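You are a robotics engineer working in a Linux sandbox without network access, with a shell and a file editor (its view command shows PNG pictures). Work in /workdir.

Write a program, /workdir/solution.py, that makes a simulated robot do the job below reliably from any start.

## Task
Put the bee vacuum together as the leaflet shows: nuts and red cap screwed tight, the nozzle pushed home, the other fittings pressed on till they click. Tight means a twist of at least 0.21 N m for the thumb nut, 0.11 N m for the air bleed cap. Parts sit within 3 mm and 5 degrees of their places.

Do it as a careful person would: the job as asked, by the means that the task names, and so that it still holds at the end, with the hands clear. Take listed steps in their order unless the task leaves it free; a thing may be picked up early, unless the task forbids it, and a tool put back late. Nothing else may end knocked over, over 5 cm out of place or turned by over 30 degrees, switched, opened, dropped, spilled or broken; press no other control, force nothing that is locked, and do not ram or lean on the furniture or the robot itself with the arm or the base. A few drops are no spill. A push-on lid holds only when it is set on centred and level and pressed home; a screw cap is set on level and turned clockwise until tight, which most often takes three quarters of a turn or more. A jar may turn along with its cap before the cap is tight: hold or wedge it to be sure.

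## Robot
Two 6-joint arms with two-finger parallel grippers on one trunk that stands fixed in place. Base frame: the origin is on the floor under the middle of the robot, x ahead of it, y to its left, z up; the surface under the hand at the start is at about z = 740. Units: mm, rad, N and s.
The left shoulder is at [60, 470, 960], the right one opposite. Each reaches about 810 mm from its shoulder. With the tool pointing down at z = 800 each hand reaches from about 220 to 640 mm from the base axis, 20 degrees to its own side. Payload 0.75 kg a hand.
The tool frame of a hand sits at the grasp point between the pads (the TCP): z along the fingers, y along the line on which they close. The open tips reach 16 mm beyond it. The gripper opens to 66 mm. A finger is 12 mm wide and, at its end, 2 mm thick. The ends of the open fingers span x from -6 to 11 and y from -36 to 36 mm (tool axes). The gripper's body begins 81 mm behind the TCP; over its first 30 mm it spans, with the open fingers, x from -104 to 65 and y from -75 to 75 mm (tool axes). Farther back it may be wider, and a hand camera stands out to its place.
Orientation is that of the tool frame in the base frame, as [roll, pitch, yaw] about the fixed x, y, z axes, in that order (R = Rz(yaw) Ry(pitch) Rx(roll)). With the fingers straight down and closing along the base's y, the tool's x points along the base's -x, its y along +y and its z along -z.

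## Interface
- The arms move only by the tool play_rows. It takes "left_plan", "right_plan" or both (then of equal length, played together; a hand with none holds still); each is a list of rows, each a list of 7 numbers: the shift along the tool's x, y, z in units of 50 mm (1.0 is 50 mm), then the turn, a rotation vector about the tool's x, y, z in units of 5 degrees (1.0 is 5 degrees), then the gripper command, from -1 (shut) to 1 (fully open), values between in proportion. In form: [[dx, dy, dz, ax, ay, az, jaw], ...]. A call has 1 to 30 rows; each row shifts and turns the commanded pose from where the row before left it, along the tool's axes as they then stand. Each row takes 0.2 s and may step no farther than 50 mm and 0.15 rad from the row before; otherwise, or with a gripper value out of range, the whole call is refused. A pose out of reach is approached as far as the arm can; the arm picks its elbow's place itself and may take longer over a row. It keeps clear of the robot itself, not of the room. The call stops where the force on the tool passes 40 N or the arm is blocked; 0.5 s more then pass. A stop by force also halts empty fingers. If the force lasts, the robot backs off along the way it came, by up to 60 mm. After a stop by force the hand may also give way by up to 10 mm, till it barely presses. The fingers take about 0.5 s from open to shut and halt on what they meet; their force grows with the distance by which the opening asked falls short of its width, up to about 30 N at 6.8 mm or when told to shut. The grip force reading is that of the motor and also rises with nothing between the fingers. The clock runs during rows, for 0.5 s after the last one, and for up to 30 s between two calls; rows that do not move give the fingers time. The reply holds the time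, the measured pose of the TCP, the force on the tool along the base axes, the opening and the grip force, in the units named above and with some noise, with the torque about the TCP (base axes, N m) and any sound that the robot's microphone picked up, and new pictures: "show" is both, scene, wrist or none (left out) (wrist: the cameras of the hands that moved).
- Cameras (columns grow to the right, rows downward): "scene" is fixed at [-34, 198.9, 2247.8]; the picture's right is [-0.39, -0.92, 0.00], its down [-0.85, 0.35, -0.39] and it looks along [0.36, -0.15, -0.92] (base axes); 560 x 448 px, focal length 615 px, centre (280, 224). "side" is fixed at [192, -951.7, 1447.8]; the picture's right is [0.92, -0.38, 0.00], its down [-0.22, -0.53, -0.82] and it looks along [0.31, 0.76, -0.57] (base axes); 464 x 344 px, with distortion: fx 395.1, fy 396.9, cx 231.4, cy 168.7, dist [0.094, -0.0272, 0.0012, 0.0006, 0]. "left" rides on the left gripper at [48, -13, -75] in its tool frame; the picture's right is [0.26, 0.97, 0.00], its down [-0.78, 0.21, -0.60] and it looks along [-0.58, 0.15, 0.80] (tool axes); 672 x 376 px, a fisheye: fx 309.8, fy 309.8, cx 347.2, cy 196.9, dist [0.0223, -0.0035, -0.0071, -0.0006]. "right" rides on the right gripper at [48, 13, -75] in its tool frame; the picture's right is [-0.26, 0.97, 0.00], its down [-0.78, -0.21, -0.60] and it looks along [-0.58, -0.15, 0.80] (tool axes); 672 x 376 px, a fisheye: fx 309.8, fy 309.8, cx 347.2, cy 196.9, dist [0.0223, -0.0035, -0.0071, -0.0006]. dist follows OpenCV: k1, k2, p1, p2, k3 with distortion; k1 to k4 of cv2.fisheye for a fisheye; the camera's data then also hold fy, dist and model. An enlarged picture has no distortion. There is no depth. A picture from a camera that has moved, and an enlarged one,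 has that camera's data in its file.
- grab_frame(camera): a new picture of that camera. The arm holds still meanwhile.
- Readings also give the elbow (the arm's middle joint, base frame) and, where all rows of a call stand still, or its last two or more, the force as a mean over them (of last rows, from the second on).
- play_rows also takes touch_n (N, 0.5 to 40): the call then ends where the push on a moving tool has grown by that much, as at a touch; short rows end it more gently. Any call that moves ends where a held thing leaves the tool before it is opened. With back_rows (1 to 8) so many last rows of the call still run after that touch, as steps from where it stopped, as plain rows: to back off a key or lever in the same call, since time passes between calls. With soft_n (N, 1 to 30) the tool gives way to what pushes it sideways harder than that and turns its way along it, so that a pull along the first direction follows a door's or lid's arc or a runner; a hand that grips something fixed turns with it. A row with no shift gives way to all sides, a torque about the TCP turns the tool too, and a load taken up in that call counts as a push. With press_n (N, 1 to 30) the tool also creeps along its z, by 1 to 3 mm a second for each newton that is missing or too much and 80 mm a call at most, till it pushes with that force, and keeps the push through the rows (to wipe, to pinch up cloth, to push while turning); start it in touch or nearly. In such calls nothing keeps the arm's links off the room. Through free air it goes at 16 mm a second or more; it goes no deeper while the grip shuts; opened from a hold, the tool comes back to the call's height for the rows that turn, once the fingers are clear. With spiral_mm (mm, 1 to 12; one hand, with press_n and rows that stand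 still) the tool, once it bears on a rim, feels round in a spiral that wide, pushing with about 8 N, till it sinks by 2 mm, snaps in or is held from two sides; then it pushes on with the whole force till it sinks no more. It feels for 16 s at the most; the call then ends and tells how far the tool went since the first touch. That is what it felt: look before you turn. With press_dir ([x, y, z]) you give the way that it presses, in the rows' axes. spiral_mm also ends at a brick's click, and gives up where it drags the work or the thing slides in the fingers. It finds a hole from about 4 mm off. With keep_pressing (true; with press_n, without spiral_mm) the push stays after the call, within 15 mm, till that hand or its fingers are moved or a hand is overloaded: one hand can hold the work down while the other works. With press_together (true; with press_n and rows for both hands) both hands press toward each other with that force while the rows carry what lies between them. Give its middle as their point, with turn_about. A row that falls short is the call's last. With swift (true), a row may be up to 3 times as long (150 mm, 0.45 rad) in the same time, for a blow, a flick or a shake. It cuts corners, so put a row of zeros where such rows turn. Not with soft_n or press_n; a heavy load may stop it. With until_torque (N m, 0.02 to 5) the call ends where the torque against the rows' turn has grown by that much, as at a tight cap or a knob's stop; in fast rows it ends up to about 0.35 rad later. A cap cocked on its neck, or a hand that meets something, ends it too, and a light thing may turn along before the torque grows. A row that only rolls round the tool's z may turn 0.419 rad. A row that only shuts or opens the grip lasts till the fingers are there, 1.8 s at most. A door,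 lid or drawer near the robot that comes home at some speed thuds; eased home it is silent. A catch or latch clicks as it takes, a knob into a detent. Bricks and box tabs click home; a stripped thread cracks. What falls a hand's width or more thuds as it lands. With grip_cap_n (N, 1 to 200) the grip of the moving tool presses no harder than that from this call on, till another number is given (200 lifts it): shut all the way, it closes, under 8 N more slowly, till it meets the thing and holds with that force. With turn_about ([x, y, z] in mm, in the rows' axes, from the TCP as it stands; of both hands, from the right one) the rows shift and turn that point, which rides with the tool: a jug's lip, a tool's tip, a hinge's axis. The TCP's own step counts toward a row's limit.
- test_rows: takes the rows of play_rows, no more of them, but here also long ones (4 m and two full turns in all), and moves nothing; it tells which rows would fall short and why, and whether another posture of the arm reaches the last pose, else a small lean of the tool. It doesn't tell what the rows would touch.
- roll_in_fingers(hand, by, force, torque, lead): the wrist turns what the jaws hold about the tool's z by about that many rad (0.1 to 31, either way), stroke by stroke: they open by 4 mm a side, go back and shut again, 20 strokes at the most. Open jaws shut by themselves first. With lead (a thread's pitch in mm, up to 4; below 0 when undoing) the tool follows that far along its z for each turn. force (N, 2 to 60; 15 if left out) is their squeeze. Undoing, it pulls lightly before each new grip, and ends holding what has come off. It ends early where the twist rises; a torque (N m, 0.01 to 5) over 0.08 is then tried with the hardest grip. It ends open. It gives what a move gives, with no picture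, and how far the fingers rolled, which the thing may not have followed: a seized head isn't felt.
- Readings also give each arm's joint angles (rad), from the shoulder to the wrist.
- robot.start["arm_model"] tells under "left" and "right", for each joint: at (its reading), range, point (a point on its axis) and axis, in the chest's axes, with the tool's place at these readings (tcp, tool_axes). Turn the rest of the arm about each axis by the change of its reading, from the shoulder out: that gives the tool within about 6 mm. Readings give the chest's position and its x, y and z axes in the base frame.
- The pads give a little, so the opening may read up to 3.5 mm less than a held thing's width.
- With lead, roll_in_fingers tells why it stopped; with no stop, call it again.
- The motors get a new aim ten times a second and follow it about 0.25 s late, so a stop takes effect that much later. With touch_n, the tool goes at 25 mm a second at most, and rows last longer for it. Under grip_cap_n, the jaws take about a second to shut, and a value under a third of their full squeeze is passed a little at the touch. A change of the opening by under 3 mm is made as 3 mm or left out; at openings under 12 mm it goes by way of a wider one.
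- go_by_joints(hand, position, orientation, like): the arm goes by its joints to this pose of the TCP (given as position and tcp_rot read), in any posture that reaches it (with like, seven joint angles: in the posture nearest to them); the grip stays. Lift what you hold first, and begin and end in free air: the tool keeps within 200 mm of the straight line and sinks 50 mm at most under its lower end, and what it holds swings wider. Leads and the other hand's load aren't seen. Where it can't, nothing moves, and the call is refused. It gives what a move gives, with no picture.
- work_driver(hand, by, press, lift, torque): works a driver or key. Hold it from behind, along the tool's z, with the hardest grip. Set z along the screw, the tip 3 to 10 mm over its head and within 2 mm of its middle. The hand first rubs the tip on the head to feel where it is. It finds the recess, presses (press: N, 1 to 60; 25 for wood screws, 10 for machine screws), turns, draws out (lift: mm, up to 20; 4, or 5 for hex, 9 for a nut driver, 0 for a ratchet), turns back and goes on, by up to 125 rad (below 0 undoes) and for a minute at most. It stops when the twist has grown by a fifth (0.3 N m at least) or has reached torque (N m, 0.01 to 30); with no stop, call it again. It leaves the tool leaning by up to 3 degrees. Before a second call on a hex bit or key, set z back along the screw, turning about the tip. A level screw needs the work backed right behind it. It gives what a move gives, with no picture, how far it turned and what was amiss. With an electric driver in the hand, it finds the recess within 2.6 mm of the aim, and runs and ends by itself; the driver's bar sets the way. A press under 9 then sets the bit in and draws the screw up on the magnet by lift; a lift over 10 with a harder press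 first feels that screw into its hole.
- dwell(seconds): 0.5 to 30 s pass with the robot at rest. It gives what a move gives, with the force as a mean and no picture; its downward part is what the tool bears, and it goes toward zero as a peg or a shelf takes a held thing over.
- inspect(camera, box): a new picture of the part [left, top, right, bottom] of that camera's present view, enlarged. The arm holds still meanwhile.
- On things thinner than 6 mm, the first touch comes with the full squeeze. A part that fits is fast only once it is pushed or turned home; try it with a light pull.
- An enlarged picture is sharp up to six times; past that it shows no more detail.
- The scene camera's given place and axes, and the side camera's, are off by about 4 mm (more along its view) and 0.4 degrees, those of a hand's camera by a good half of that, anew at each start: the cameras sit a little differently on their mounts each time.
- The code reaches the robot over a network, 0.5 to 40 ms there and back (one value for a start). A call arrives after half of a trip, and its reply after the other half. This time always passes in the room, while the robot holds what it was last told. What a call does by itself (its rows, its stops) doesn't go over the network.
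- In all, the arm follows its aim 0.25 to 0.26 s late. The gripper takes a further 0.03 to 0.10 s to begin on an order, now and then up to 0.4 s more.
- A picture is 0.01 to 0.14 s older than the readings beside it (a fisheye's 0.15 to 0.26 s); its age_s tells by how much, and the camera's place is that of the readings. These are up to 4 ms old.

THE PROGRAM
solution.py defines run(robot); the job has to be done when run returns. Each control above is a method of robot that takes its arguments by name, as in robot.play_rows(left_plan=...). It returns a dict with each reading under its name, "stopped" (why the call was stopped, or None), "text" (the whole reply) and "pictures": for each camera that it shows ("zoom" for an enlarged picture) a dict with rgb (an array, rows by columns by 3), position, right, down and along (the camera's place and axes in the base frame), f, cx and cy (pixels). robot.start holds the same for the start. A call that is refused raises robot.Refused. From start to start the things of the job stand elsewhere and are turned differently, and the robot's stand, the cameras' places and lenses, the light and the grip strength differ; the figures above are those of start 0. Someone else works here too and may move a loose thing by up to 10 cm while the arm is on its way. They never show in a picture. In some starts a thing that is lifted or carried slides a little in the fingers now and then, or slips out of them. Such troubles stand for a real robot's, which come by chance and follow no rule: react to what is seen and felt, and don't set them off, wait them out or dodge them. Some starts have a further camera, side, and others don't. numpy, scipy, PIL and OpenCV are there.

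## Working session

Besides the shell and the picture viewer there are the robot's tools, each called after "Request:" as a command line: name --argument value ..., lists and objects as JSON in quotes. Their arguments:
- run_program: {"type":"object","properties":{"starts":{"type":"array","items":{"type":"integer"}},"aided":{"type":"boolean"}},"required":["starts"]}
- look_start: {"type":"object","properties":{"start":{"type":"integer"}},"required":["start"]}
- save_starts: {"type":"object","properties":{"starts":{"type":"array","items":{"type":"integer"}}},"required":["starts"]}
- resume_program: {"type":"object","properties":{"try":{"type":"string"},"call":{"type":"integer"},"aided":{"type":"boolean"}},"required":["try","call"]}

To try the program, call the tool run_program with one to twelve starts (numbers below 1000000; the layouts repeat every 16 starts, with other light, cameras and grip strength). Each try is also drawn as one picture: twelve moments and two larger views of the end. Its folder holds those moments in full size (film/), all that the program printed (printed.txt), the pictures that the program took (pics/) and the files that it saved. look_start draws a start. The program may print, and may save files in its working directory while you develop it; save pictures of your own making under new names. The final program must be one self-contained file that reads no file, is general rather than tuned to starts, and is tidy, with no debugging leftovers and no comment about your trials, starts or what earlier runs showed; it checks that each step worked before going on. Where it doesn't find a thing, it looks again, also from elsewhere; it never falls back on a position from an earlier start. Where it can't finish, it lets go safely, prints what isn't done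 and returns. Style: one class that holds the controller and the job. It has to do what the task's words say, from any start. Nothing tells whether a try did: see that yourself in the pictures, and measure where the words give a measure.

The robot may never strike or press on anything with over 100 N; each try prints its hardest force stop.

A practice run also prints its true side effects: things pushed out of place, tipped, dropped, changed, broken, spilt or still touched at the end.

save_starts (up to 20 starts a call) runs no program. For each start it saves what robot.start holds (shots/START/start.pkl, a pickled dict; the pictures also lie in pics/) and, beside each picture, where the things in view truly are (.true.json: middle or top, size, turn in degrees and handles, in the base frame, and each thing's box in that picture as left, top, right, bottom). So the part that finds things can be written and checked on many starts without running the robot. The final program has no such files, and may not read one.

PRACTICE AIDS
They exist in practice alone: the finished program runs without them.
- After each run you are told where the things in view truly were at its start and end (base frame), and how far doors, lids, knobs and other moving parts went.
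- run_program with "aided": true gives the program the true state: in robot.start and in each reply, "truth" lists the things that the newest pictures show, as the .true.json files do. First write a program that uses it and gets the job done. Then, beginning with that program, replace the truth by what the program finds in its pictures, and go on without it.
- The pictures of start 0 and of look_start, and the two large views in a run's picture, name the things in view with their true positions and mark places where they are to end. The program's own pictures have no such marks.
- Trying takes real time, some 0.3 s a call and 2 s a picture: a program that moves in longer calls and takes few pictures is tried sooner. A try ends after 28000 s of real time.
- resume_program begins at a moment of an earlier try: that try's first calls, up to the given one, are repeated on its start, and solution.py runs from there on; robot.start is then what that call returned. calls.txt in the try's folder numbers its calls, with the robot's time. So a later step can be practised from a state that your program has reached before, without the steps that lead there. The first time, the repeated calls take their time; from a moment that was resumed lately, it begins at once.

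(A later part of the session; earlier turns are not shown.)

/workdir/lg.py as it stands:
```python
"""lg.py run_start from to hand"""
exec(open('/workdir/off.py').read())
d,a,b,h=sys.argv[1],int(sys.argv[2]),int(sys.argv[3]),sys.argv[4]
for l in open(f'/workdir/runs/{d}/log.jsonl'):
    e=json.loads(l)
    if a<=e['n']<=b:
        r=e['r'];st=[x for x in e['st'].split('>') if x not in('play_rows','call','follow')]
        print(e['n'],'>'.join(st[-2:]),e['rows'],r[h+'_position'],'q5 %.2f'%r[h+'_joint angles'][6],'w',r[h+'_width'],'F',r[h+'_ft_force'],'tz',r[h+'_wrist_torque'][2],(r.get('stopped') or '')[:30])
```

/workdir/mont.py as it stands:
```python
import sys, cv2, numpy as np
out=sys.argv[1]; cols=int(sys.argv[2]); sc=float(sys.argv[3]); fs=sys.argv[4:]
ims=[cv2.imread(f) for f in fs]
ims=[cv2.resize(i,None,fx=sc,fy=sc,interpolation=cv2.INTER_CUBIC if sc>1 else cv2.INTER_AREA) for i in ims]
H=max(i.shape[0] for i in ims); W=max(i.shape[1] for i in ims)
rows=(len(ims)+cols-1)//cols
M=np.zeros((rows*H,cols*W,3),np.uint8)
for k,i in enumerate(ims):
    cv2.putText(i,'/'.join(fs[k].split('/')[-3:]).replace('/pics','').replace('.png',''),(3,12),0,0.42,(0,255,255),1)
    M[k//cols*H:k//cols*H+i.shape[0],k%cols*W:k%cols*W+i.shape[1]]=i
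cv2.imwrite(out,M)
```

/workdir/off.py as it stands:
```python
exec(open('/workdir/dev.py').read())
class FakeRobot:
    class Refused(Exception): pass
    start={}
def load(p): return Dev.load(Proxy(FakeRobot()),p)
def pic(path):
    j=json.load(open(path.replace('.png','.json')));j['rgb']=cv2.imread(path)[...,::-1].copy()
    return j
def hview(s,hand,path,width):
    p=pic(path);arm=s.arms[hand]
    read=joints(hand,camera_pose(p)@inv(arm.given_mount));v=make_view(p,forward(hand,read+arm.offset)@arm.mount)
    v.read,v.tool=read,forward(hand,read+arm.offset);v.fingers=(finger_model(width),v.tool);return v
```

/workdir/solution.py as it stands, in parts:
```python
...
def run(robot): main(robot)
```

```bash
cd /workdir && cat src/b_models.py | sed -n 60,179p; cat dev.py | head -150
```

```text
LUGS = [at(yaw=angle * DEG) @ at(98) for angle in (90, 200, 340)]
BETWEEN_LUGS = ((100, 190), (210, 330), (350, 440))
MOTOR_SEAT = at(-44, 24)
BLEED_NECK = at(0, -57)
BATTERY_BAY = at(49, 20)
ELBOW_TUBE = pose(rot(x=np.pi / 2), (0, 0, 55))
PEG = at(65, 0, 8)
LEAN_ON_PEG = pose(rot(x=7 * DEG))
CRADLE = pose(rot(y=-np.pi / 2), (0, 1, 25))


def can_model():
    pieces = [tube(75, 72, 0, 120), tube(83, 72, 108.5, 114), tube(75, 0, 0, 3), circle(75, 0), flank(75, 0, 75, 100),
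              circle(75, 120), circle(72, 120, count=60), circle(60, 20)]
    pieces += [circle(83, z, count=20, span=span) for span in BETWEEN_LUGS for z in (108.5, 114)]
    for lug in LUGS:
        pieces += [block((-20, -11, 107), (11, 11, 112.5), lug), line((11, -11, 112.5), (11, 11, 112.5), lug, 6),
                   tube(3, 0, 112.5, 134, lug), flank(3, 112.5, 3, 133, lug, 5), circle(2, 136, lug, 8)]
        pieces += [line((-15, y, 112.5), (11, y, 112.5), lug, 6) for y in (-11, 11)]
    return model(pieces)


def plate_model():
    seat, neck = MOTOR_SEAT, BLEED_NECK
    pieces = [tube(83, 0, 0, 5), tube(82, 0, 0, 6),
              tube(15, 12, 6, 25), circle(13.8, 26, count=24), circle(11.9, 26), circle(15, 6, count=24),
              tube(24, 20, 6, 12.8, seat), tube(22.8, 21.2, 6, 14, seat), circle(24, 6, seat), circle(20, 6, seat),
              circle(23.3, 13.5, seat, 24), circle(4, 6, seat, 8),
              tube(11, 7, 6, 15.5, neck), circle(9.5, 17, neck, 14), circle(6.9, 17, neck, 20)]
    pieces += [circle(4, 6, seat @ at(yaw=k * 60 * DEG) @ at(12), 8) for k in range(6)]
    pieces += [circle(r, z, count=20, span=span) for span in BETWEEN_LUGS for r, z in ((82, 6), (83, 5))]
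    for lug in LUGS:
        pieces += [circle(12, 6, lug, 14, (-86, 86)), circle(12, 0, lug, 8, (-86, 86)), tube(12, 0, 0, 6, lug),
                   block((-18, -11, 0), (0, 11, 6), lug)]
        pieces += [line((-16, y, 6), (-4, y, 6), lug, 4) for y in (-11, 11)]
    for bay in (BATTERY_BAY, BATTERY_BAY @ at(yaw=np.pi)):
        pieces += [block((15.5, -26.5, 6), (18.5, 26.5, 16), bay), block((-18.5, 23.5, 6), (18.5, 26.5, 16), bay)]
        for x, y, z in ((18.5, 26.5, 6), (18.5, 26.5, 18), (15.5, 23.5, 6)):
            pieces += [line((x, -y, z), (x, y, z), bay, 8), line((-x, y, z), (x, y, z), bay, 6)]
    return model(pieces)


def battery_model():
    pieces = [block((-15, -23, 0), (15, 23, 16.4)), block((-14.5, -22.5, 0), (14.5, 22.5, 49))]
    for frame in (ORIGIN, at(yaw=np.pi)):
        for x, y, z in ((15, 23, 0), (15, 23, 16.4), (14.5, 22.5, 49)):
            pieces += [line((x, -y, z), (x, y, z), frame, 14), line((-x, y, z), (x, y, z), frame)]
        for y in (-1, 1):
            pieces += [line((15, 23 * y, 0), (15, 23 * y, 16), frame, 4), line((14.4, 22.5 * y, 16), (14.4, 22.5 * y, 49), frame)]
    return model(pieces, 0.2)


def elbow_model():
    pieces = [circle(18.5, 0), circle(18.5, 23, count=24), circle(15.2, 0, count=20), flank(18.5, 0, 18.5, 23, count=10),
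              tube(18.5, 15.2, 0, 23.5), tube(14, 0, 21, 40), flank(14, 27, 14, 40, count=4)]
    for k, angle in enumerate((np.arange(18) + 0.5) * 5 * DEG):
        frame = pose(rot(x=angle), (0, -15 * (1 - np.cos(angle)), 40 + 15 * np.sin(angle)))
        pieces += [flank(14, -2, 14, 2, frame, 1)] + [tube(13.8, 0, -3, 3, frame)] * (k % 3 == 1)
    return model(pieces + [tube(14, 0, 15, 75, ELBOW_TUBE), flank(14, 15, 14, 75, ELBOW_TUBE, 24),
                           circle(14, 75, ELBOW_TUBE), circle(11.4, 75, ELBOW_TUBE, 24)])


def board_model():
    pieces = [block((-100, -27.7, 0), (93, 27.7, 8)), tube(14, 0, 0, 16, PEG), circle(14, 16, PEG), circle(14, 0, PEG, 20),
              flank(14, 0, 14, 16, PEG, 5), circle(2.9, 8, at(25), 8), circle(2.9, 8, at(-91), 8)]
    pieces += [line((-100, y, 8), (93, y, 8), count=24) for y in (-27.7, 27.7)]
    pieces += [line((x, -27.7, 8), (x, 27.7, 8)) for x in (-100, 93)]
    pieces += [block((x - 3, -22.5, 8), (x + 3, 22.5, 21)) for x in (-49, -5.5)]
    return model(pieces, 0.15)


def leaflet_model():
    face = pose(rot(y=31 * DEG), (0, 0, 2))
    corners = [(0, -210, 0), (0, 210, 0), (0, 210, 297), (0, -210, 297)]
    behind = [(0, 1, 0, 210), (0, -1, 0, 210), (0, 0, -1, 0), (1, 0, 0, 155), (*-face[:3, 0], 0)]
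    return model([line(p, q, face, 40) for p, q in zip(corners, corners[1:] + corners[:1])] + [solid(behind)], 1.0)


def finger_corners(opening, back):
    """Corners of both fingers' cross-sections at a distance back from the tips."""
    return [(x, side * (opening / 2 + y), 16 - back) for side in (1, -1)
            for x in (-1.5 - 0.342 * back, 8.5 + 0.202 * back) for y in (0.091 * back, 1.67 + 0.429 * back)]


def finger_model(opening):
    tip, middle, far = (np.reshape(finger_corners(opening, back), (2, 4, 3)) for back in (0, 25, 30))
    pieces = []
    for k, side in enumerate((1, -1)):
        pieces += [line(tip[k, 2], tip[k, 0], count=8), line(tip[k, 0], far[k, 0], count=20),
                   line(tip[k, 3], middle[k, 3], count=20), line(tip[k, 2], tip[k, 3], count=2),
                   solid([(0, 0, 1, 16), (0, 0, -1, 90), (1, 0, 0.202, 11.7), (-1, 0, 0.342, 7),
                          (0, -side, -0.06, -opening / 2 - 1.7), (0, side, 0.429, opening / 2 + 8.5)])]
    return model(pieces, 0.02)


SHAPES = {
    'can': can_model(),
    'cage': model([tube(50, 48, 86, 100), circle(50, 100, count=60), circle(48, 100, count=60), circle(49.5, 0),
                   circle(50, 86), flank(50, 5, 50, 100), tube(50, 48, 0, 86), tube(49, 0, 0, 3)]),
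    'cage top': model(turned((50, 6), (50, 9), bore=11.85) + turned((15, 9), (15, 22), bore=11.85) + [circle(11.85, 22)]),
    'ring': model([tube(83.5, 75.5, 0, 8)] + [circle(r, z, count=120) for r in (83.5, 75.5) for z in (0, 8)]),
    'plate': plate_model(),
    'stud': model([circle(2, 7, count=30), circle(3, 5.4, count=20), flank(3, 0.5, 3, 5.4), tube(3, 0, 0, 5.4)], 0.05),
    'nut': model([tube(14.1, 3.35, 4.9, 16), circle(14.1, 4.9, count=23), flank(14.1, 4.9, 14.1, 16), circle(14.1, 16, count=67),
                  circle(3.35, 16, count=16), circle(3.35, 0, count=16), tube(6, 3.35, 0, 5)], 0.3),
    'cap': model(turned((14.5, 0), (14.5, 15.3)) + [circle(11.5, 0)], 0.25),
    'filter': model(turned((19.5, 1.5), (19.5, 16.5)) + [circle(18, 0), circle(18, 18), tube(18, 0, 0, 18)], 0.15),
    'motor': model(turned((27, 0), (27, 33.3), (27, 45.7)) + [tube(27, 0, 45, 62), tube(25, 0, 62, 64.7), tube(17.5, 0, 64, 75)]
                   + [flank(27, 46, 27, 62), circle(26.2, 63.3, count=30), circle(17.2, 74.6, count=24)]
                   + [circle(r + d, 75.2, count=16) for r in (3.5, 7.5, 11.5) for d in (-0.7, 0.7)], 0.15),
    'battery': battery_model(),
    'muffler': model(turned((22.5, 0), (22.5, 22), (19, 26)) + [circle(17.6, 0)], 0.15),
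    'elbow': elbow_model(),
    'board': board_model(),
    'leaflet': leaflet_model(),
    'tin': model(turned((43, 0), (43, 55)), 0.6),
    'nozzle': model([circle(17, 0), flank(17, 0, 17, 60), flank(17, 60, 11, 90), circle(11, 90),
                     circle(8.7, 90, count=20), tube(17, 8.7, 0, 60), tube(11, 8.7, 60, 90)]),
}
"""development wrapper: logging, overlays, checkpoints"""
import glob,pickle,time,os,sys,traceback,json
SRC=''.join(open(f).read() for f in sorted(glob.glob('/workdir/src/*.py')))
exec(compile(SRC,'/workdir/job.py','exec'))
np.set_printoptions(precision=2,suppress=True,linewidth=200)
NAMES={'vacuum can':'can','mesh catch cage':'cage','seal ring':'ring','vacuum top plate':'plate','fan filter':'filter','suction nozzle':'nozzle','catch cage top':'cage top','thumb nut':'nut','air bleed cap':'cap','fan motor':'motor','exhaust muffler':'muffler','battery pack':'battery','inlet elbow':'elbow'}
CENTRE={'can':(0,13.5,68),'plate':(0,13.5,13.2),'cage':(0,0,50),'cage top':(0,0,11),'ring':(0,0,4),'nut':(0,0,8),'cap':(0,0,8),'filter':(0,0,9),'motor':(0,0,37.5),'battery':(0,0,25),'muffler':(0,0,13),'nozzle':(0,0,45),'elbow':(0,-28.5,34.5)}
def true_pose(t):
    k=NAMES[t['name']];R=rot(z=t['yaw']*DEG)
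    if k=='elbow': R=R@(rot(x=t['tilt']*DEG) if t['tilt']<50 else rot(y=t['tilt']*DEG))
    if k=='nozzle': R=rot(z=(t['yaw']+90)*DEG)@rot(y=-np.pi/2)
    return pose(R,t['centre'])@pose(None,-np.array(CENTRE[k]))
class Proxy:
    def __init__(s,robot): s.r=robot;s.n=0;s.start=robot.start;s.Refused=robot.Refused;s.truth={};s.note(robot.start)
    def note(s,r):
        if r.get('truth'):
            seen={}
            for t in r['truth']:
                if t['name'] in NAMES: seen.setdefault(NAMES[t['name']],[]).append(t)
            s.truth.update(seen);s.fresh=seen
    def __getattr__(s,name):
        f=getattr(s.r,name)
        def g(**k):
            if time.time()-T0>WATCH or s.n>3500: print('!! WATCHDOG');raise SystemError
            r=f(**k);s.n+=1;s.note(r)
            if name not in('inspect','grab_frame'):
                fr=[x.name for x in traceback.extract_stack()[-12:-1] if x.filename.endswith('job.py')]
                LOGF.write(json.dumps(dict(n=s.n,name=name,ov=len(FITS),st='>'.join(fr),k={a:b for a,b in k.items() if 'plan' not in a},h=[a[:-5] for a in k if 'plan' in a],rows=max([len(b) for a,b in k.items() if 'plan' in a]+[0]),r={a:b for a,b in r.items() if a not in('pictures','truth','text')},aim={h:joints(h,a.aim).round(4).tolist() for h,a in getattr(s,'arms',{}).items()}),default=lambda o:np.asarray(o).tolist())+'\n');LOGF.flush()
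            extra=[l for l in r['text'].split('\n') if not l.startswith(('clock','left_','right_','chest','left joints','right joints','truth','picture','saved')) and l.strip()] if name not in('inspect','grab_frame') else []
            if extra and (VERBOSE or r.get('stopped') or 'heard' in r['text'] or 'reach' in r['text']): print(f'  [{s.n} {name}]',' | '.join(extra)[:400])
            return r
        return g
_best_fit=best_fit;FITS=[]
def best_fit(view,shape,T,doubt,blockers=()):
    r=_best_fit(view,shape,T,doubt,blockers);name=next((n for n,s in SHAPES.items() if s is shape),'other')
    if not hasattr(view,'id'): view.id=len(FITS);FITS.append(0);view.fits={}
    view.fits[name]=(shape,r,blockers);im=view.rgb.copy()
    for i,(n,(sh,rr,bl)) in enumerate(view.fits.items()):
        P,u,nn=visible_edges(view,sh,rr.T,bl)
        if len(u):
            ro=sh.rough*view.f/norm(apply(rr.T,P.mean(0))-view.camera[:3,3]);d,w=nearest_edges(view,u,nn,3+1.5*ro)
            for p,dd,ww in zip(u,d,w): cv2.circle(im,(int(p[0]*16),int(p[1]*16)),22,(0,255,0) if abs(dd)<1.3+1.3*ro and ww>0 else (255,0,255),-1,cv2.LINE_AA,4)
        cv2.putText(im,'%s %.2f %d'%(n,rr.share,rr.count),(4,40+18*i),0,.6,(255,255,0),2)
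    os.makedirs('ov',exist_ok=True);cv2.imwrite('ov/%03d.jpg'%view.id,im[...,::-1]);r.id=view.id
    if VERBOSE: print('    fit ov%03d %s %.2f n%d'%(view.id,name,r.share,r.count),r.T[:3,3].round(1),'lean %.1f'%(lean_of(r.T)/DEG))
    return r
VERBOSE=0;LOG=None;STRICT=0;T0=time.time();WATCH=72*60
class Dev(BeeVacuumJob):
    base=0;done=0;stop_after=99
    def steps(s):
        def wrap_(k,name,f):
            def g():
                print(f'# {k} {name}: call {s.base+s.robot.n} clock {s.reading["clock"]:.0f} cpu {time.process_time():.0f} ov{len(FITS)}',flush=True)
                f();s.done=k+1
                if s.robot.truth and k<2: s.compare('can','plate','nut',fresh=True)
                elif s.robot.truth and name.split()[0] not in('checking',): s.rel(*[kd for kd in PARTS if kd==name or (kd in('nut','cap') and kd in name.split())])
                s.save('%02d'%s.done)
            return g
        return [(name,wrap_(k,name,f)) for k,(name,f) in enumerate(super().steps())][s.done:s.stop_after+1]
    def attempt(s,step):
        def g():
            try: step()
            except (RuntimeError,s.robot.Refused) as e:
                tb=traceback.extract_tb(e.__traceback__);print(f'!! call {s.base+s.robot.n} ov{len(FITS)}','>'.join(f.name for f in tb[2:]),e,flush=True)
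                s.save('err%d'%(s.base+s.robot.n))
                if STRICT: s.snap('fail');raise SystemError
                raise
        return super().attempt(g)
    def shift(s,th,plan):
        print(' shift',th.kind,plan.hand,'to',plan.end[:2,3].round());super().shift(th,plan)
    def insert(s,h,*a):
        r=super().insert(h,*a);print('   inserted, short %.1f'%r,'clicks',s.clicks);return r
    def held_truth(s,h,tag=''):
        th=s.arms[h].held;s.robot.grab_frame(camera=h);t=s.robot.truth[th.kind][0];T=s.tool(h)@inv(s.arms[h].grasp)
        print('   held',tag,'true',t['centre'],t['yaw'],t['tilt'],'mine',apply(T,CENTRE[th.kind]).round(1),'%.1f %.1f'%(yaw_of(T)/DEG,lean_of(T)/DEG))
    def compare(s,*kinds,fresh=False):
        if fresh: s.robot.grab_frame(camera='scene')
        for th in s.things:
            if (kinds and th.kind not in kinds) or th.kind not in s.robot.truth: continue
            c=apply(th.T,CENTRE[th.kind]);t=min(s.robot.truth[th.kind],key=lambda t:norm(c-t['centre']))
            print('   truth',th.kind,t['centre'],'yaw',t['yaw'],'tilt',t['tilt'],'mine-true',c-t['centre'],'' if PARTS[th.kind].round else 'dyaw %.1f'%(wrap(yaw_of(th.T)-t['yaw']*DEG)/DEG))
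    def trace(s,*a):
        if not VERBOSE: return
        if isinstance(a[0],str) and len(a)==1: print('     q5 %.2f twist'%s.angles(a[0])[5],s.twist(a[0]));return
        if len(a)==1: print('   trace',a[0][:3,3],'lean %.1f'%(lean_of(a[0])/DEG));return
        h,T,depth,push,felt=a
        if VERBOSE: print('     press d %.1f push %.0f felt %.1f side'%(depth,push,felt),(s.tool(h)[:2,3]-T[:2,3]).round(1),s.force(h)[:2].round(0))
    def settle(s,h,T,*a,**k):
        n=s.robot.n;s.settling=T;r=super().settle(h,T,*a,**k);s.settling=None
        if VERBOSE: print('    settle',s.robot.n-n,'left %.2f'%r)
        return r
    def take(s,th,p):
        h,g=p.hand,p.grasp;print(' take',th.kind,h,'at',p.start[:3,3].round(),'lean %.0f tilt %.0f merit %.1f'%(lean_of(p.start)/DEG,np.arccos(-(p.start@g)[2,2])/DEG,p.merit),'call',s.base+s.robot.n,flush=True);r=super().take(th,p)
        if r: print('   width',s.width(h),'grasp off',(gap(g,s.arms[h].grasp)*[1,1,1,1/DEG,1/DEG,1/DEG]).round(1))
        else: print('   ?? REPLAN',th.T[:3,3])
        return r
    def measure(s,h,th,base):
        r=super().measure(h,th,base);print('   measured',th.kind,None if r is None else (r[:3,3].round(2),'lean %.1f'%(lean_of(r)/DEG)));return r
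    def rel(s,*kinds):
        s.robot.grab_frame(camera='scene');C=true_pose(s.robot.truth['can'][0])
        if not kinds: print('   TRUE can',C[:3,3].round(1),'yaw %.0f'%(yaw_of(C)/DEG))
        for k in kinds:
            for t in s.robot.truth[k]:
                r=inv(C)@true_pose({**t,'tilt':t['tilt'] if k=='elbow' else 0})
                if norm(r[:2,3])<200: print('   TRUE on can',k,r[:3,3].round(1),'tilt',t['tilt'],'yaw %.0f'%(yaw_of(r)/DEG))
    settling=None
    def follow(s,h,path,*a,**k):
        if s.settling is None or VERBOSE<2: return super().follow(h,path,*a,**k)
        q0=s.angles(h);g0=s.arms[h].goal.copy();l0=s.arms[h].lag.copy();want=joints(h,s.settling)-q0;super().follow(h,path,*a,**k)
        print('      want',want/DEG,'cmd',(s.arms[h].goal-g0)/DEG,'got',(s.angles(h)-q0)/DEG,'miss',(s.settling[:3,3]-s.tool(h)[:3,3]).round(1),'lag',l0[:3].round(1))
    def play_rows(s,h,rows,**k):
        super().play_rows(h,rows,**k)
        if LOG is not None: LOG.append((h,joints(h,s.arms[h].aim),joints(h,s.read(h)),s.force(h),np.array(s.reading[h+'_wrist_torque'])))
    def haul(s,h,path):
        super().haul(h,path);print('   haul',h,'left',gap(s.tool(h),forward(h,path[-1]))*[1,1,1,1/DEG,1/DEG,1/DEG],'clock',s.reading['clock'])
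    def observe(s,h,P,pitch=10,turns=range(-90,91,15),dists=(220,260,300,340)):
        o=OTHER[h];pts=np.r_[HAND_BODY,[p for b in(0,25,50) for p in finger_corners(66,b)]];O=apply(s.tool(o),pts);best=[]
        for dist in dists:
            for turn in turns:
                az=np.arctan2(*(P-shoulder(h))[1::-1])+turn*DEG;R=down(az,(90-36-pitch)*DEG);cam=s.arms[h].mount
                d=R@cam[:3,2];T=pose(R,P-dist*d-R@cam[:3,3]);gapo=np.linalg.norm(apply(T,pts)[:,None]-O,axis=2).min()
                if hand_room(h,T,66,s.obstacles())>15 and gapo>70: best.append((dist+abs(turn)/3,dist,turn,gapo,T))
        _,dist,turn,g,T=min(best,key=lambda b:b[0]);print('observe',dist,turn,g);s.arms[h].opening=66
        s.travel(h,T@at(z=-60));s.glide(h,T)
    def shot(s,h,P,tag,r=25):
        v=s.look(h,P+r*np.r_[np.eye(3),-np.eye(3)],0);os.makedirs('ov',exist_ok=True);cv2.imwrite(f'ov/o_{tag}.jpg',v.rgb[...,::-1]);return v
    def snap(s,tag,P=None,r=130,cams=('side','scene')):
        P=s.thing('can').T[:3,3]+[0,0,130] if P is None else P
        for cam in cams:
            c=s.robot.start['pictures'].get(cam)
            if c is None: continue
            d=P-c['position'];z=d@c['along'];u=c['cx']+c['f']*(d@c['right'])/z;v=c['cy']+c['f']*(d@c['down'])/z;k=c['f']*r/z;H,W=c['rgb'].shape[:2]
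            p=s.robot.inspect(camera=cam,box=[int(max(0,u-k)),int(max(0,v-k)),int(min(W,u+k)),int(min(H,v+k))])['pictures']['zoom'];os.makedirs('ov',exist_ok=True);cv2.imwrite(f'ov/s_{tag}_{cam}.jpg',p['rgb'][...,::-1])
    def save(s,tag):
        n=s.base+s.robot.n;pass
        d={k:v for k,v in s.__dict__.items() if k not in('robot','reading')};d['reading']={k:v for k,v in s.reading.items() if k not in('pictures','truth')}
        pickle.dump((d,n,{k:v for k,v in s.robot.start.items() if k in('pictures','arm_model')},s.robot.truth),open(f'ck_{tag}.pkl','wb'))
    @classmethod
    def load(cls,robot,path):
        d,n,start,truth=pickle.load(open(path,'rb'));s=cls.__new__(cls);s.__dict__.update(d);s.base=n;s.robot=robot
        robot.start={**robot.start,**start};robot.truth={**truth,**robot.truth}
        for a in s.arms.values(): a.bias=np.zeros(6)
        for t in s.parts: t.misses=getattr(t,'misses',0)
        return s

def main(robot,ck=None,stop_after=99):
    global LOGF
    LOGF=open('log.jsonl','w');r=Proxy(robot);s=Dev.load(r,ck) if ck else Dev(r);s.stop_after=stop_after;r.arms=s.arms
    try: s.assemble()
    except SystemError: pass
```

```bash
cd /workdir && python lg.py 077_start33 1176 1205 right 2>&1 | cut -c1-190; python mont.py /tmp/m1.png 4 0.5 runs/077_start33/ov/26[2-9].jpg runs/077_start33/ov/27[0-2].jpg
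```

```text
1177 approach>travel 22 [592.8, -312.9, 876.8] q5 -0.30 w 40.1 F [-3.1, -0.8, 0.2] tz -0.01 
1179 approach>glide 8 [594.8, -312.7, 829.7] q5 -0.33 w 40.1 F [0.6, 0.7, 1.1] tz 0.01 
1181 approach>settle 1 [593.2, -314.0, 826.4] q5 -0.33 w 40.1 F [0.4, 0.1, 0.8] tz 0.02 
1182 approach>glide 10 [598.6, -312.9, 793.2] q5 -0.33 w 40.1 F [-1.6, -1.2, 1.4] tz 0.04 
1183 lay_hold>grip 3 [599.2, -312.8, 793.1] q5 -0.33 w 26.8 F [-1.3, -0.1, 2.8] tz 0.01 
1184 take>glide 9 [598.6, -312.6, 816.3] q5 -0.33 w 26.8 F [0.4, 0.3, -2.7] tz 0.01 
1186 carry_to>travel 30 [565.8, -568.1, 855.6] q5 -2.14 w 26.8 F [0.5, -0.3, 1.1] tz 0.08 
1187 carry_to>travel 3 [565.7, -568.1, 855.3] q5 -2.14 w 26.8 F [-0.2, -0.1, -0.6] tz 0.07 
1191 line_up>glide 8 [565.7, -570.8, 841.2] q5 -2.18 w 26.8 F [-1.7, -0.3, -0.7] tz -0.06 
1194 insert>press 2 [565.4, -571.2, 835.5] q5 -2.19 w 26.8 F [0.2, 0.8, 0.7] tz 0.03 
1195 insert>press 2 [565.7, -571.7, 834.0] q5 -2.19 w 26.8 F [0.7, -1.3, 4.4] tz 0.05 
1196 insert>press 2 [565.8, -571.9, 834.0] q5 -2.19 w 26.8 F [-0.6, -1.6, 7.1] tz 0.04 
1197 insert>press 2 [565.6, -571.5, 834.0] q5 -2.19 w 26.8 F [3.3, -1.7, -1.8] tz -0.04 
1198 let_go>grip 3 [565.2, -571.0, 834.0] q5 -2.19 w 44.8 F [1.6, 0.1, -1.6] tz -0.08 
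1199 let_go>glide 11 [553.5, -603.7, 868.7] q5 -2.16 w 44.8 F [0.4, -0.1, -2.3] tz -0.03 
1200 sight>travel 30 [542.6, -100.4, 960.2] q5 -2.32 w 65.7 F [-3.6, -3.4, -1.1] tz -0.04 
1201 sight>travel 19 [354.0, 124.6, 976.9] q5 -2.48 w 65.7 F [0.1, 2.6, 0.4] tz -0.03 
1203 approach>travel 30 [574.2, -469.6, 994.6] q5 -1.44 w 39.7 F [-4.5, -1.2, -0.1] tz 0.06 
1204 approach>travel 15 [591.9, -500.0, 862.2] q5 -1.23 w 39.7 F [-4.5, -0.4, 0.7] tz -0.06 
```

View /tmp/m1.png

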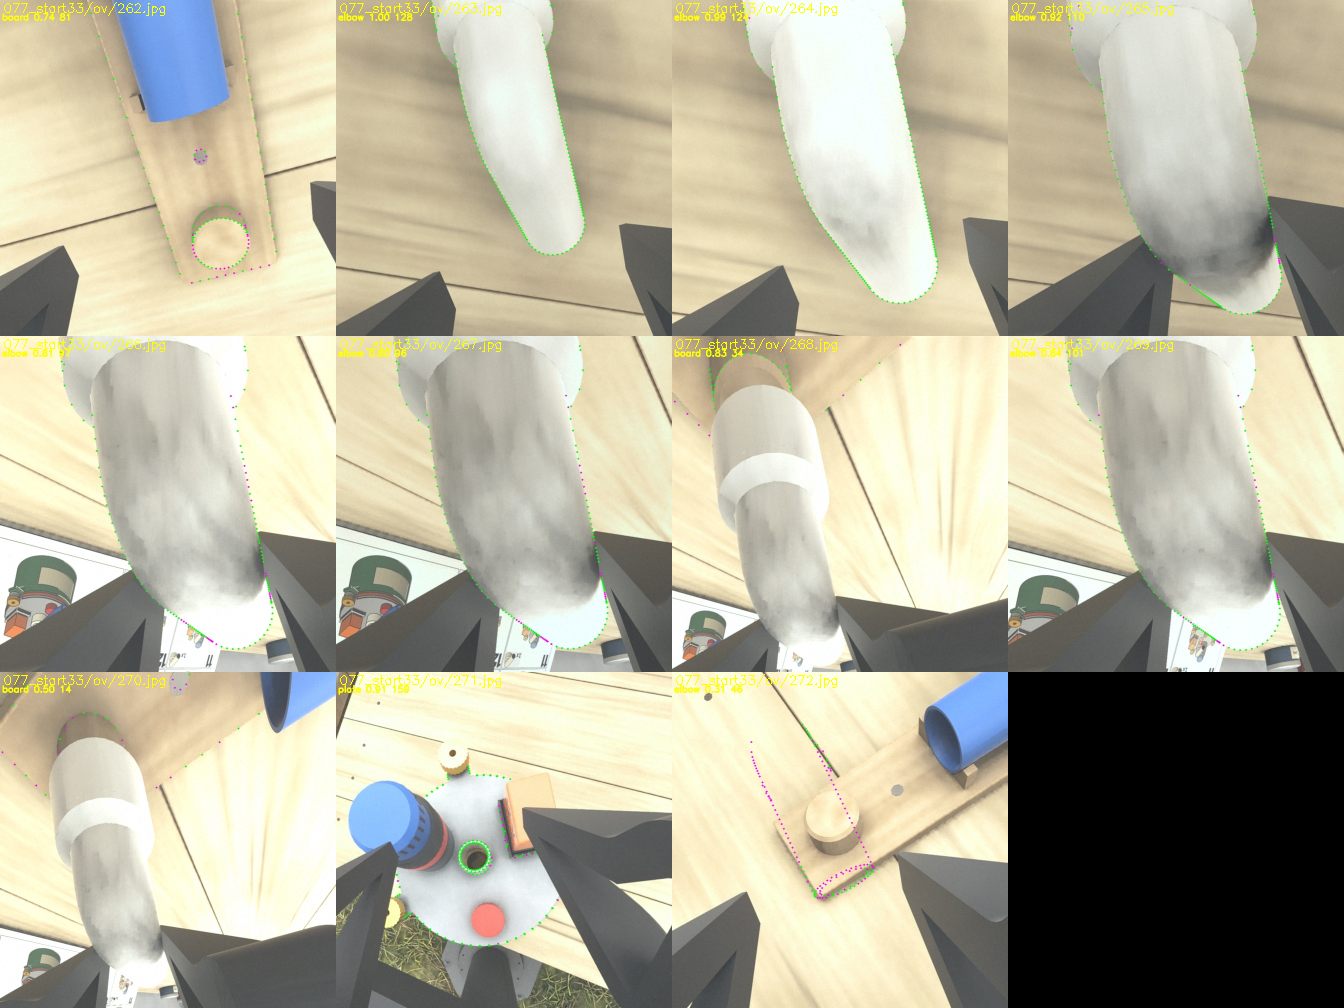

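```bash
cd /workdir && for s in 34 35 37 38 39 40 44; do echo "== $s"; sed -n '/22 elbow/,/23 nozzle/p' runs/077_start$s/printed.txt | cut -c1-170 | head -60; done
```

```text
== 34
# 22 elbow: call 1002 clock 1465 cpu 69 ov230
 shift elbow right to [ 562. -334.]
 take elbow right at [ 362. -425.  751.] lean 36 tilt 9 merit 5.5 call 1005
   width 26.6 grasp off [ 0.4  0.1  0.6 -0.6 -0.  -1.3]
   inserted, short -1.0 clicks 4
 take elbow right at [ 559. -335.  748.] lean 7 tilt 47 merit 2.7 call 1045
   width 26.9 grasp off [-1.5  1.  -2.7  3.9  7.4 -4.3]
   inserted, short 2.7 clicks 4
   measured elbow (array([  0.87,  -6.36, 127.94]), 'lean 1.7')
!! call 1108 ov252 put_on the elbow does not sit in its seat
Trying again, since the elbow does not sit in its seat.
# 22 elbow: call 1124 clock 1636 cpu 78 ov252
 take elbow left at [356. 130. 866.] lean 2 tilt 33 merit 2.4 call 1127
   width 26.8 grasp off [-1.1  0.5 -1.8  1.5  3.5 -3. ]
  [1160 play_rows] heard: snap
   inserted, short -3.5 clicks 5
   measured elbow (array([ -0.01,   0.02, 128.77]), 'lean 0.4')
# 23 nozzle: call 1165 clock 1692 cpu 81 ov263
== 35
# 22 elbow: call 1092 clock 1670 cpu 85 ov246
 shift elbow right to [ 566. -637.]
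 take elbow right at [ 591. -556.  752.] lean 37 tilt 8 merit 5.2 call 1095
   width 26.7 grasp off [-0.7  0.1  1.   0.6  0.2 -0.3]
   inserted, short 12.2 clicks 4
 take elbow right at [ 560. -640.  748.] lean 7 tilt 47 merit 2.3 call 1138
!! call 1141 ov257 put_on>fetch>take>take>lay_hold>approach>expect the elbow is not where it was seen
Trying again, since the elbow is not where it was seen.
# 22 elbow: call 1159 clock 1780 cpu 97 ov257
 shift elbow right to [ 560. -639.]
 take elbow right at [ 521. -601.  762.] lean 98 tilt 23 merit 3.0 call 1161
   width 27.3 grasp off [-0.7 -0.2 -2.5 -1.1 -4.5 -5.2]
!! call 1173 ov262 put_on>fetch>shift>shift>set_down>carry_to the elbow has slid too far in the fingers
Trying again, since the elbow has slid too far in the fingers.
# 22 elbow: call 1202 clock 1850 cpu 100 ov263
 shift elbow right to [ 561. -636.]
 take elbow right at [ 521. -601.  762.] lean 98 tilt 23 merit 2.5 call 1205
   width 27.3 grasp off [-0.7 -0.2 -1.7 -1.3 -3.5 -5. ]
   inserted, short 6.5 clicks 4
 take elbow right at [ 561. -636.  749.] lean 7 tilt 47 merit 0.6 call 1241
!! call 1245 ov274 put_on>fetch>take>take>lay_hold>approach>expect the elbow is not where it was seen
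Trying again, since the elbow is not where it was seen.
# 22 elbow: call 1262 clock 1959 cpu 111 ov274
 shift elbow right to [ 561. -636.]
 take elbow right at [ 541. -624.  763.] lean 97 tilt 22 merit 2.9 call 1264
   ?? REPLAN [ 538.26 -622.92  773.42]
 shift elbow right to [ 543. -440.]
 take elbow right at [ 538. -623.  773.] lean 110 tilt 11 merit 5.6 call 1266
   width 27.3 grasp off [-1.6  0.1 -0.5 -0.6 -0.1 -4.8]
 shift elbow right to [ 543. -440.]
 take elbow right at [ 543. -439.  773.] lean 110 tilt 11 merit 5.6 call 1287
   width 27.3 grasp off [-1.7  0.4  1.4  0.6  1.  -5.9]
 shift elbow right to [ 543. -440.]
 take elbow right at [ 543. -440.  773.] lean 110 tilt 11 merit 5.6 call 1308
   width 27.0 grasp off [-2.1  0.4  1.   1.1  0.7 -4.5]
 shift elbow right to [ 543. -440.]
 take elbow right at [ 543. -439.  773.] lean 110 tilt 11 merit 5.6 call 1334
   width 27.3 grasp off [-2.   0.3  0.6  0.3  0.2 -4.4]
 shift elbow right to [ 543. -440.]
 take elbow right at [ 543. -439.  773.] lean 110 tilt 11 merit 5.6 call 1354
   width 27.3 grasp off [-1.5  0.4 -0.1  0.5  0.2 -5.9]
 shift elbow right to [ 543. -440.]
 take elbow right at [ 542. -439.  773.] lean 110 tilt 11 merit 5.6 call 1375
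!! WATCHDOG
end: call 1376 clock 2117.1 cpu 121
== 37
# 22 elbow: call 1024 clock 1560 cpu 73 ov233
 shift elbow right to [ 516. -288.]
 take elbow right at [ 528. -355.  752.] lean 36 tilt 6 merit 5.2 call 1027
   width 26.9 grasp off [ 0.4  0.2 -1.8  0.9  1.7 -0.4]
   inserted, short 0.1 clicks 4
 take elbow right at [ 513. -287.  748.] lean 7 tilt 47 merit 2.7 call 1064
   width 26.9 grasp off [-0.9 -0.1 -2.5  0.   3.3 -0.3]
  [1105 play_rows] heard: snap
   inserted, short 0.1 clicks 5
   measured elbow (array([  0.07,  -0.21, 129.35]), 'lean 0.2')
# 23 nozzle: call 1110 clock 1700 cpu 79 ov253
== 38
# 22 elbow: call 1067 clock 1606 cpu 87 ov242
 shift elbow right to [ 462. -433.]
 take elbow right at [ 509. -532.  754.] lean 38 tilt 38 merit 5.3 call 1070
   width 26.9 grasp off [ 1.6  0.3  0.5  1.1 -0.4 -0.2]
   inserted, short 0.1 clicks 4
 take elbow right at [ 460. -435.  748.] lean 7 tilt 47 merit 3.1 call 1112
   width 26.9 grasp off [-2.7  0.2 -3.   1.2  5.5 -0.7]
  [1146 play_rows] heard: snap
   inserted, short 0.8 clicks 5
   measured elbow (array([ -1.2 ,   0.51, 129.19]), 'lean 1.0')
# 23 nozzle: call 1151 clock 1742 cpu 93 ov262
== 39
# 22 elbow: call 1091 clock 1683 cpu 93 ov242
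 shift elbow right to [ 510. -536.]
 take elbow right at [ 634. -562.  753.] lean 37 tilt 37 merit 5.3 call 1094
   width 26.9 grasp off [ 0.3  0.3 -0.6  1.  -0.2 -0.1]
   inserted, short -1.7 clicks 4
 take elbow right at [ 508. -536.  748.] lean 7 tilt 47 merit 2.6 call 1142
   width 26.8 grasp off [-1.5 -0.1 -2.2 -1.9  5.9  0. ]
  [1178 play_rows] heard: snap
   inserted, short -0.3 clicks 5
   measured elbow (array([ -0.36,  -1.77, 131.49]), 'lean 2.9')
# 23 nozzle: call 1183 clock 1817 cpu 98 ov260
== 40
# 22 elbow: call 1059 clock 1692 cpu 120 ov238
 shift elbow right to [ 562. -588.]
 take elbow right at [ 435. -704.  753.] lean 37 tilt 22 merit 5.4 call 1062
   width 26.7 grasp off [ 0.1 -0.1  1.8 -0.7  0.6 -0.4]
   inserted, short -0.2 clicks 4
 take elbow right at [ 561. -589.  748.] lean 7 tilt 47 merit 2.8 call 1102
   width 26.7 grasp off [-3.7  0.  -3.   0.   5.9 -0.4]
  [1139 play_rows] heard: snap
   inserted, short 1.0 clicks 5
   measured elbow (array([ -0.11,   0.06, 129.3 ]), 'lean 0.1')
# 23 nozzle: call 1144 clock 1816 cpu 126 ov258
== 44
# 22 elbow: call 1043 clock 1592 cpu 87 ov235
 shift elbow right to [ 513. -485.]
 take elbow right at [ 505. -576.  753.] lean 37 tilt 31 merit 5.4 call 1046
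   width 27.4 grasp off [-0.2  1.  -1.7  3.2  1.   1.2]
   inserted, short -0.6 clicks 4
 take elbow right at [ 508. -486.  748.] lean 7 tilt 47 merit 2.9 call 1082
   width 26.6 grasp off [-1.5 -0.  -2.2 -1.5  3.5  0.2]
  [1119 play_rows] heard: snap
   inserted, short 2.3 clicks 5
   measured elbow (array([ -1.37,  -0.04, 129.25]), 'lean 1.1')
# 23 nozzle: call 1124 clock 1726 cpu 93 ov255
```

```bash
cd /workdir && python lg.py 077_start35 1108 1140 right 2>&1 | cut -c1-150; python mont.py /tmp/m1.png 5 0.42 runs/077_start35/ov/246.jpg runs/077_start35/ov/25[0-6].jpg runs/077_start35/ov/26[7-9].jpg runs/077_start35/ov/27[0-6].jpg
```

```text
1108 approach>settle 1 [638.3, -543.4, 790.2] q5 -0.28 w 39.7 F [4.9, 0.1, -0.6] tz 0.01 
1109 approach>settle 1 [638.9, -543.7, 795.6] q5 -0.28 w 39.7 F [4.3, -0.3, -1.9] tz -0.01 
1110 approach>settle 1 [640.2, -542.3, 795.7] q5 -0.27 w 39.7 F [-4.1, 0.7, 0.4] tz -0.02 
1111 approach>settle 1 [638.5, -541.9, 791.8] q5 -0.27 w 39.7 F [-1.8, -0.2, 1.5] tz 0.0 
1112 approach>settle 1 [637.9, -542.8, 791.7] q5 -0.28 w 39.7 F [2.4, -0.3, 0.0] tz -0.01 
1113 approach>settle 1 [639.3, -543.4, 791.6] q5 -0.27 w 39.7 F [0.2, 0.7, -0.3] tz -0.02 
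1114 lay_hold>grip 3 [639.9, -543.6, 792.4] q5 -0.27 w 26.7 F [0.7, 0.7, -1.1] tz -0.02 
1115 take>glide 9 [639.4, -544.1, 819.1] q5 -0.27 w 26.7 F [1.9, -0.2, -2.1] tz -0.02 
1117 carry_to>travel 30 [564.6, -613.1, 853.1] q5 -1.95 w 26.7 F [0.2, 0.5, 0.4] tz 0.08 
1118 carry_to>travel 2 [564.5, -613.1, 852.9] q5 -1.95 w 26.7 F [0.5, 0.0, -0.1] tz 0.05 
1122 line_up>glide 8 [565.0, -616.4, 837.6] q5 -1.95 w 26.7 F [0.3, 1.1, 1.1] tz 0.11 
1125 line_up>settle 1 [563.6, -615.4, 834.0] q5 -1.96 w 26.7 F [-0.3, 0.6, 0.4] tz -0.03 
1126 line_up>settle 1 [563.8, -615.4, 834.1] q5 -1.96 w 26.7 F [0.7, -1.1, -2.3] tz 0.05 
1127 line_up>settle 1 [565.2, -614.9, 836.5] q5 -1.95 w 26.7 F [1.5, -0.4, -2.3] tz 0.01 
1128 line_up>settle 1 [564.9, -614.4, 837.6] q5 -1.96 w 26.7 F [3.2, -1.0, -0.9] tz 0.04 
1129 line_up>settle 1 [564.5, -614.0, 837.3] q5 -1.96 w 26.7 F [0.2, 0.2, -0.1] tz 0.06 
1130 line_up>settle 1 [564.2, -615.2, 834.8] q5 -1.95 w 26.7 F [-2.8, 1.7, -0.7] tz -0.06 
1131 insert>press 2 [564.2, -615.7, 829.4] q5 -1.97 w 26.7 F [0.5, -0.8, 2.8] tz 0.08 
1132 insert>press 2 [564.3, -615.9, 829.3] q5 -1.97 w 26.7 F [-1.9, 0.3, 6.3] tz 0.06 
1133 insert>press 2 [564.4, -616.0, 829.4] q5 -1.96 w 26.7 F [0.9, -1.3, -0.9] tz -0.07 
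1134 let_go>grip 3 [563.8, -615.6, 830.8] q5 -1.96 w 44.7 F [0.9, 0.0, -1.5] tz -0.03 
1135 let_go>glide 10 [550.8, -647.8, 863.8] q5 -1.93 w 44.7 F [0.2, -0.3, -2.3] tz -0.07 
1136 sight>travel 30 [559.6, -126.0, 954.3] q5 -2.02 w 65.8 F [-1.8, -0.7, 0.3] tz -0.02 
1137 sight>travel 20 [349.3, 128.9, 976.9] q5 -2.20 w 65.8 F [-0.4, -4.6, -1.2] tz -0.03 
1139 approach>travel 30 [591.5, -481.0, 999.4] q5 -1.36 w 39.7 F [2.8, -0.1, 0.2] tz 0.05 
1140 approach>travel 17 [591.5, -547.8, 864.9] q5 -1.05 w 39.7 F [-1.0, -0.2, 1.7] tz -0.05 
```

View /tmp/m1.png

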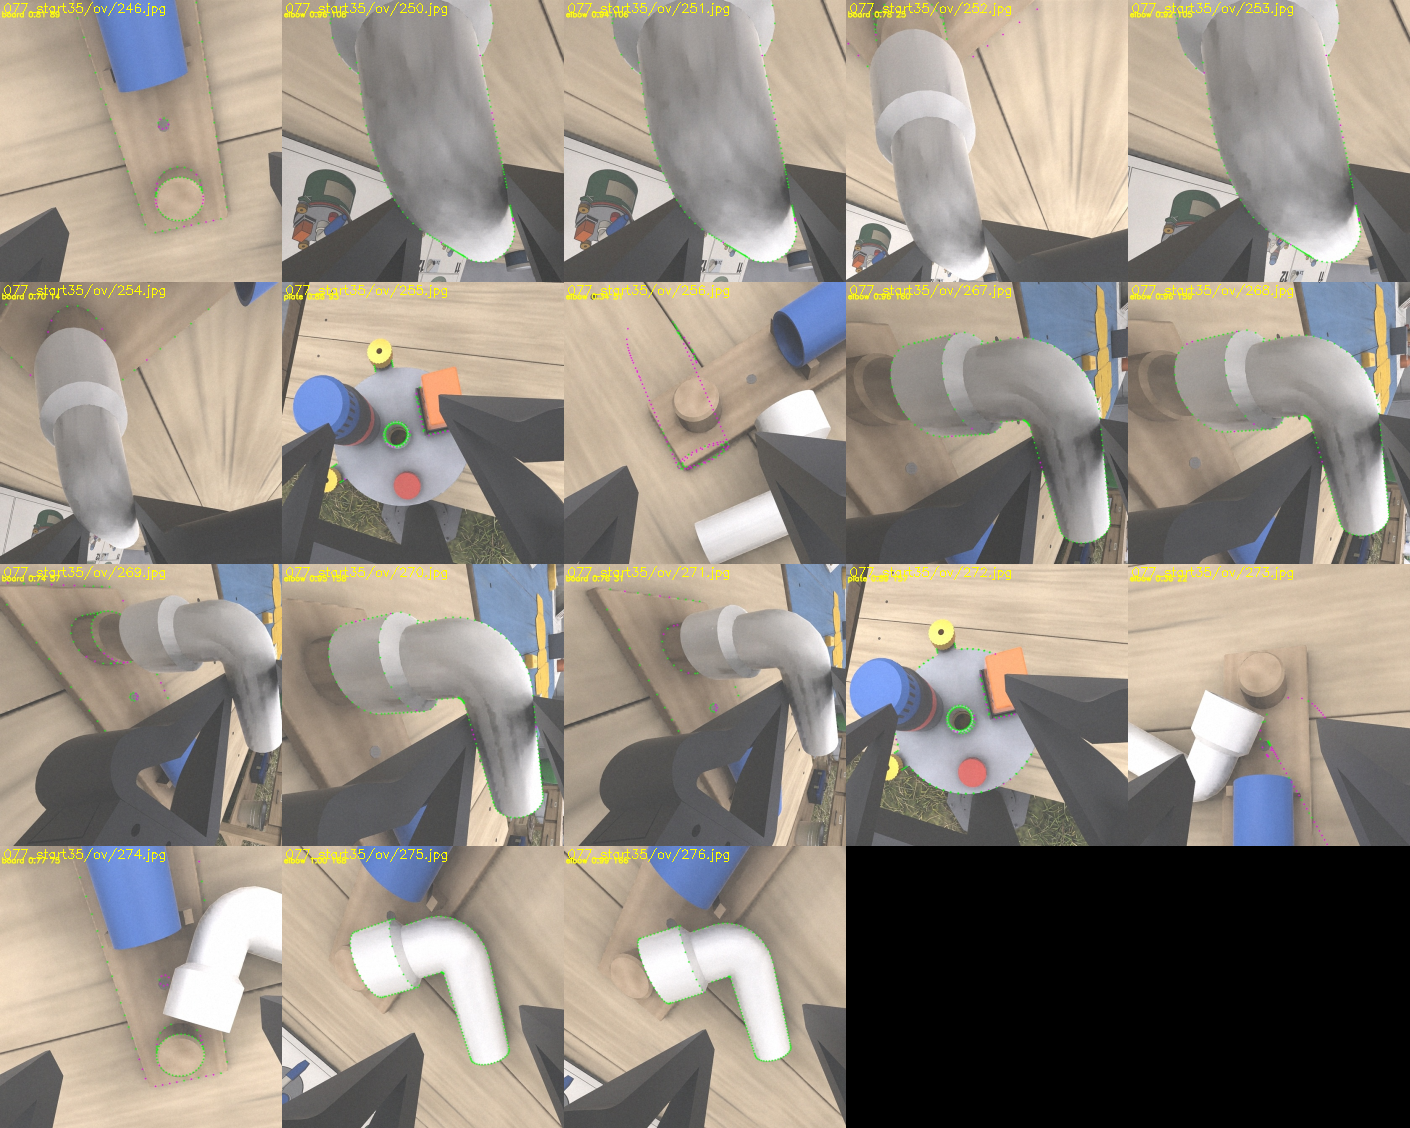

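```bash
cd /workdir && for s in 32 33 34 35 37 38 39 40 41 42 44; do echo "== $s"; sed -n '/# 4 ring/,/# 5 /p' runs/077_start$s/printed.txt | cut -c1-150 | head -12; done
```

```text
== 32
# 4 ring: call 165 clock 305 cpu 30 ov39
 take ring left at [362. 171. 740.] lean 0 tilt 0 merit 4.3 call 167
   width 5.5 grasp off [-2.5  0.4 -2.1  0.6 -0.   0.1]
   inserted, short -0.4 clicks 1
   measured ring (array([  2.59,  -2.66, 110.47]), 'lean 4.3')
!! call 203 ov50 put_on the ring does not sit in its seat
Trying again, since the ring does not sit in its seat.
# 4 ring: call 218 clock 379 cpu 35 ov50
 take ring right at [449. -44. 851.] lean 4 tilt 4 merit 4.9 call 221
!! call 225 ov53 put_on>fetch>take>take>lay_hold>approach>expect the ring is not where it was seen
Trying again, since the ring is not where it was seen.
Trying again, since the ring cannot be found.
== 33
# 4 ring: call 185 clock 337 cpu 31 ov43
 take ring right at [368.  65. 740.] lean 0 tilt 0 merit 4.9 call 187
   width 6.5 grasp off [ 2.7  0.   0.4 -0.4 -0.1 -0. ]
   inserted, short -1.5 clicks 1
   measured ring (array([ -1.06,  -0.25, 115.33]), 'lean 0.1')
# 5 placing the can: call 220 clock 382 cpu 33 ov54
== 34
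# 4 ring: call 133 clock 241 cpu 27 ov36
 take ring left at [375. 313. 740.] lean 0 tilt 0 merit 4.8 call 135
   width 6.6 grasp off [-0.1 -0.1  0.3  0.2  0.4 -0.1]
   inserted, short -1.0 clicks 1
   measured ring (array([  0.29,  -1.48, 114.65]), 'lean 0.1')
# 5 placing the can: call 170 clock 287 cpu 30 ov47
== 35
# 4 ring: call 180 clock 325 cpu 31 ov44
 take ring right at [415.  11. 740.] lean 0 tilt 0 merit 4.9 call 182
   width 5.5 grasp off [-2.1 -0.3 -1.9 -0.3 -0.2 -0.2]
   inserted, short -1.2 clicks 1
   measured ring (array([  0.05,   0.42, 112.88]), 'lean 0.7')
# 5 placing the can: call 216 clock 369 cpu 33 ov55
== 37
# 4 ring: call 128 clock 242 cpu 27 ov36
 take ring left at [332. 362. 740.] lean 0 tilt 0 merit 4.7 call 130
!! call 134 ov39 put_on>fetch>take>take>lay_hold>approach>expect the ring is not where it was seen
Trying again, since the ring is not where it was seen.
# 4 ring: call 149 clock 274 cpu 30 ov39
 take ring left at [319. 311. 740.] lean 0 tilt 0 merit 4.8 call 152
   width 5.4 grasp off [ 0.5  0.5 -0.3  0.6 -0.1 -0.1]
   inserted, short -0.1 clicks 1
   measured ring (array([  0.5 ,  -0.94, 114.69]), 'lean 0.3')
# 5 placing the can: call 182 clock 327 cpu 32 ov50
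== 38
# 4 ring: call 126 clock 213 cpu 23 ov32
 take ring left at [257. 203. 740.] lean 0 tilt 0 merit 4.4 call 128
   width 6.1 grasp off [-6.3  0.5 -0.3  0.9  0.6  0.2]
   inserted, short -0.8 clicks 1
   measured ring (array([ -0.85,   0.25, 113.36]), 'lean 0.1')
# 5 placing the can: call 163 clock 268 cpu 25 ov43
== 39
# 4 ring: call 225 clock 408 cpu 42 ov46
 take ring right at [332. 140. 740.] lean 0 tilt 0 merit 4.3 call 227
   width 6.2 grasp off [-4.9 -0.1  2.5 -0.4 -0.  -0.4]
   inserted, short -0.0 clicks 1
   measured ring (array([ -2.  ,  -0.42, 113.22]), 'lean 0.5')
# 5 placing the can: call 269 clock 460 cpu 44 ov57
== 40
# 4 ring: call 202 clock 370 cpu 48 ov43
 take ring right at [393.  72. 740.] lean 0 tilt 0 merit 4.7 call 204
   width 6.5 grasp off [ 2.8 -0.1  1.7 -0.4 -0.4 -0. ]
   inserted, short -0.6 clicks 1
   measured ring (array([ -1.13,  -0.05, 114.65]), 'lean 0.3')
# 5 placing the can: call 233 clock 414 cpu 51 ov54
== 41
# 4 ring: call 131 clock 248 cpu 30 ov36
 take ring left at [396. 360. 740.] lean 0 tilt 0 merit 4.6 call 133
   width 6.6 grasp off [ 1.1 -0.1 -1.1 -0.  -0.5 -0.3]
   inserted, short 1.2 clicks 1
   measured ring (array([ -0.05,  -1.01, 115.21]), 'lean 0.3')
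# 5 placing the can: call 168 clock 298 cpu 33 ov47
== 42
# 4 ring: call 144 clock 248 cpu 27 ov35
 take ring left at [391. 173. 740.] lean 0 tilt 0 merit 4.5 call 146
   width 6.5 grasp off [ 0.6 -0.1  0.5  0.1 -0.3 -0.2]
   inserted, short -0.6 clicks 1
   measured ring (array([ -1.19,  -0.74, 114.02]), 'lean 0.2')
# 5 placing the can: call 178 clock 293 cpu 30 ov46
== 44
# 4 ring: call 187 clock 322 cpu 33 ov41
 take ring left at [334. 151. 740.] lean 0 tilt 0 merit 4.6 call 189
   width 6.1 grasp off [ 5.1  0.2  0.4  0.3 -0.4  0.1]
   inserted, short -0.5 clicks 1
   measured ring (array([ -1.48,  -0.61, 114.81]), 'lean 0.2')
# 5 placing the can: call 221 clock 368 cpu 35 ov52
```

```bash
cd /workdir && python - <<'E'
import subprocess
fs=[]
for s,n in ((32,39),(33,43),(38,32),(39,46),(41,36),(44,41)):
    for k in (0,5,6,7,8,9,10): fs.append(f'runs/077_start{s}/ov/{n+k:03d}.jpg')
subprocess.run(['python','mont.py','/tmp/m1.png','7','0.33']+fs)
E
```

```text
(no output)
```

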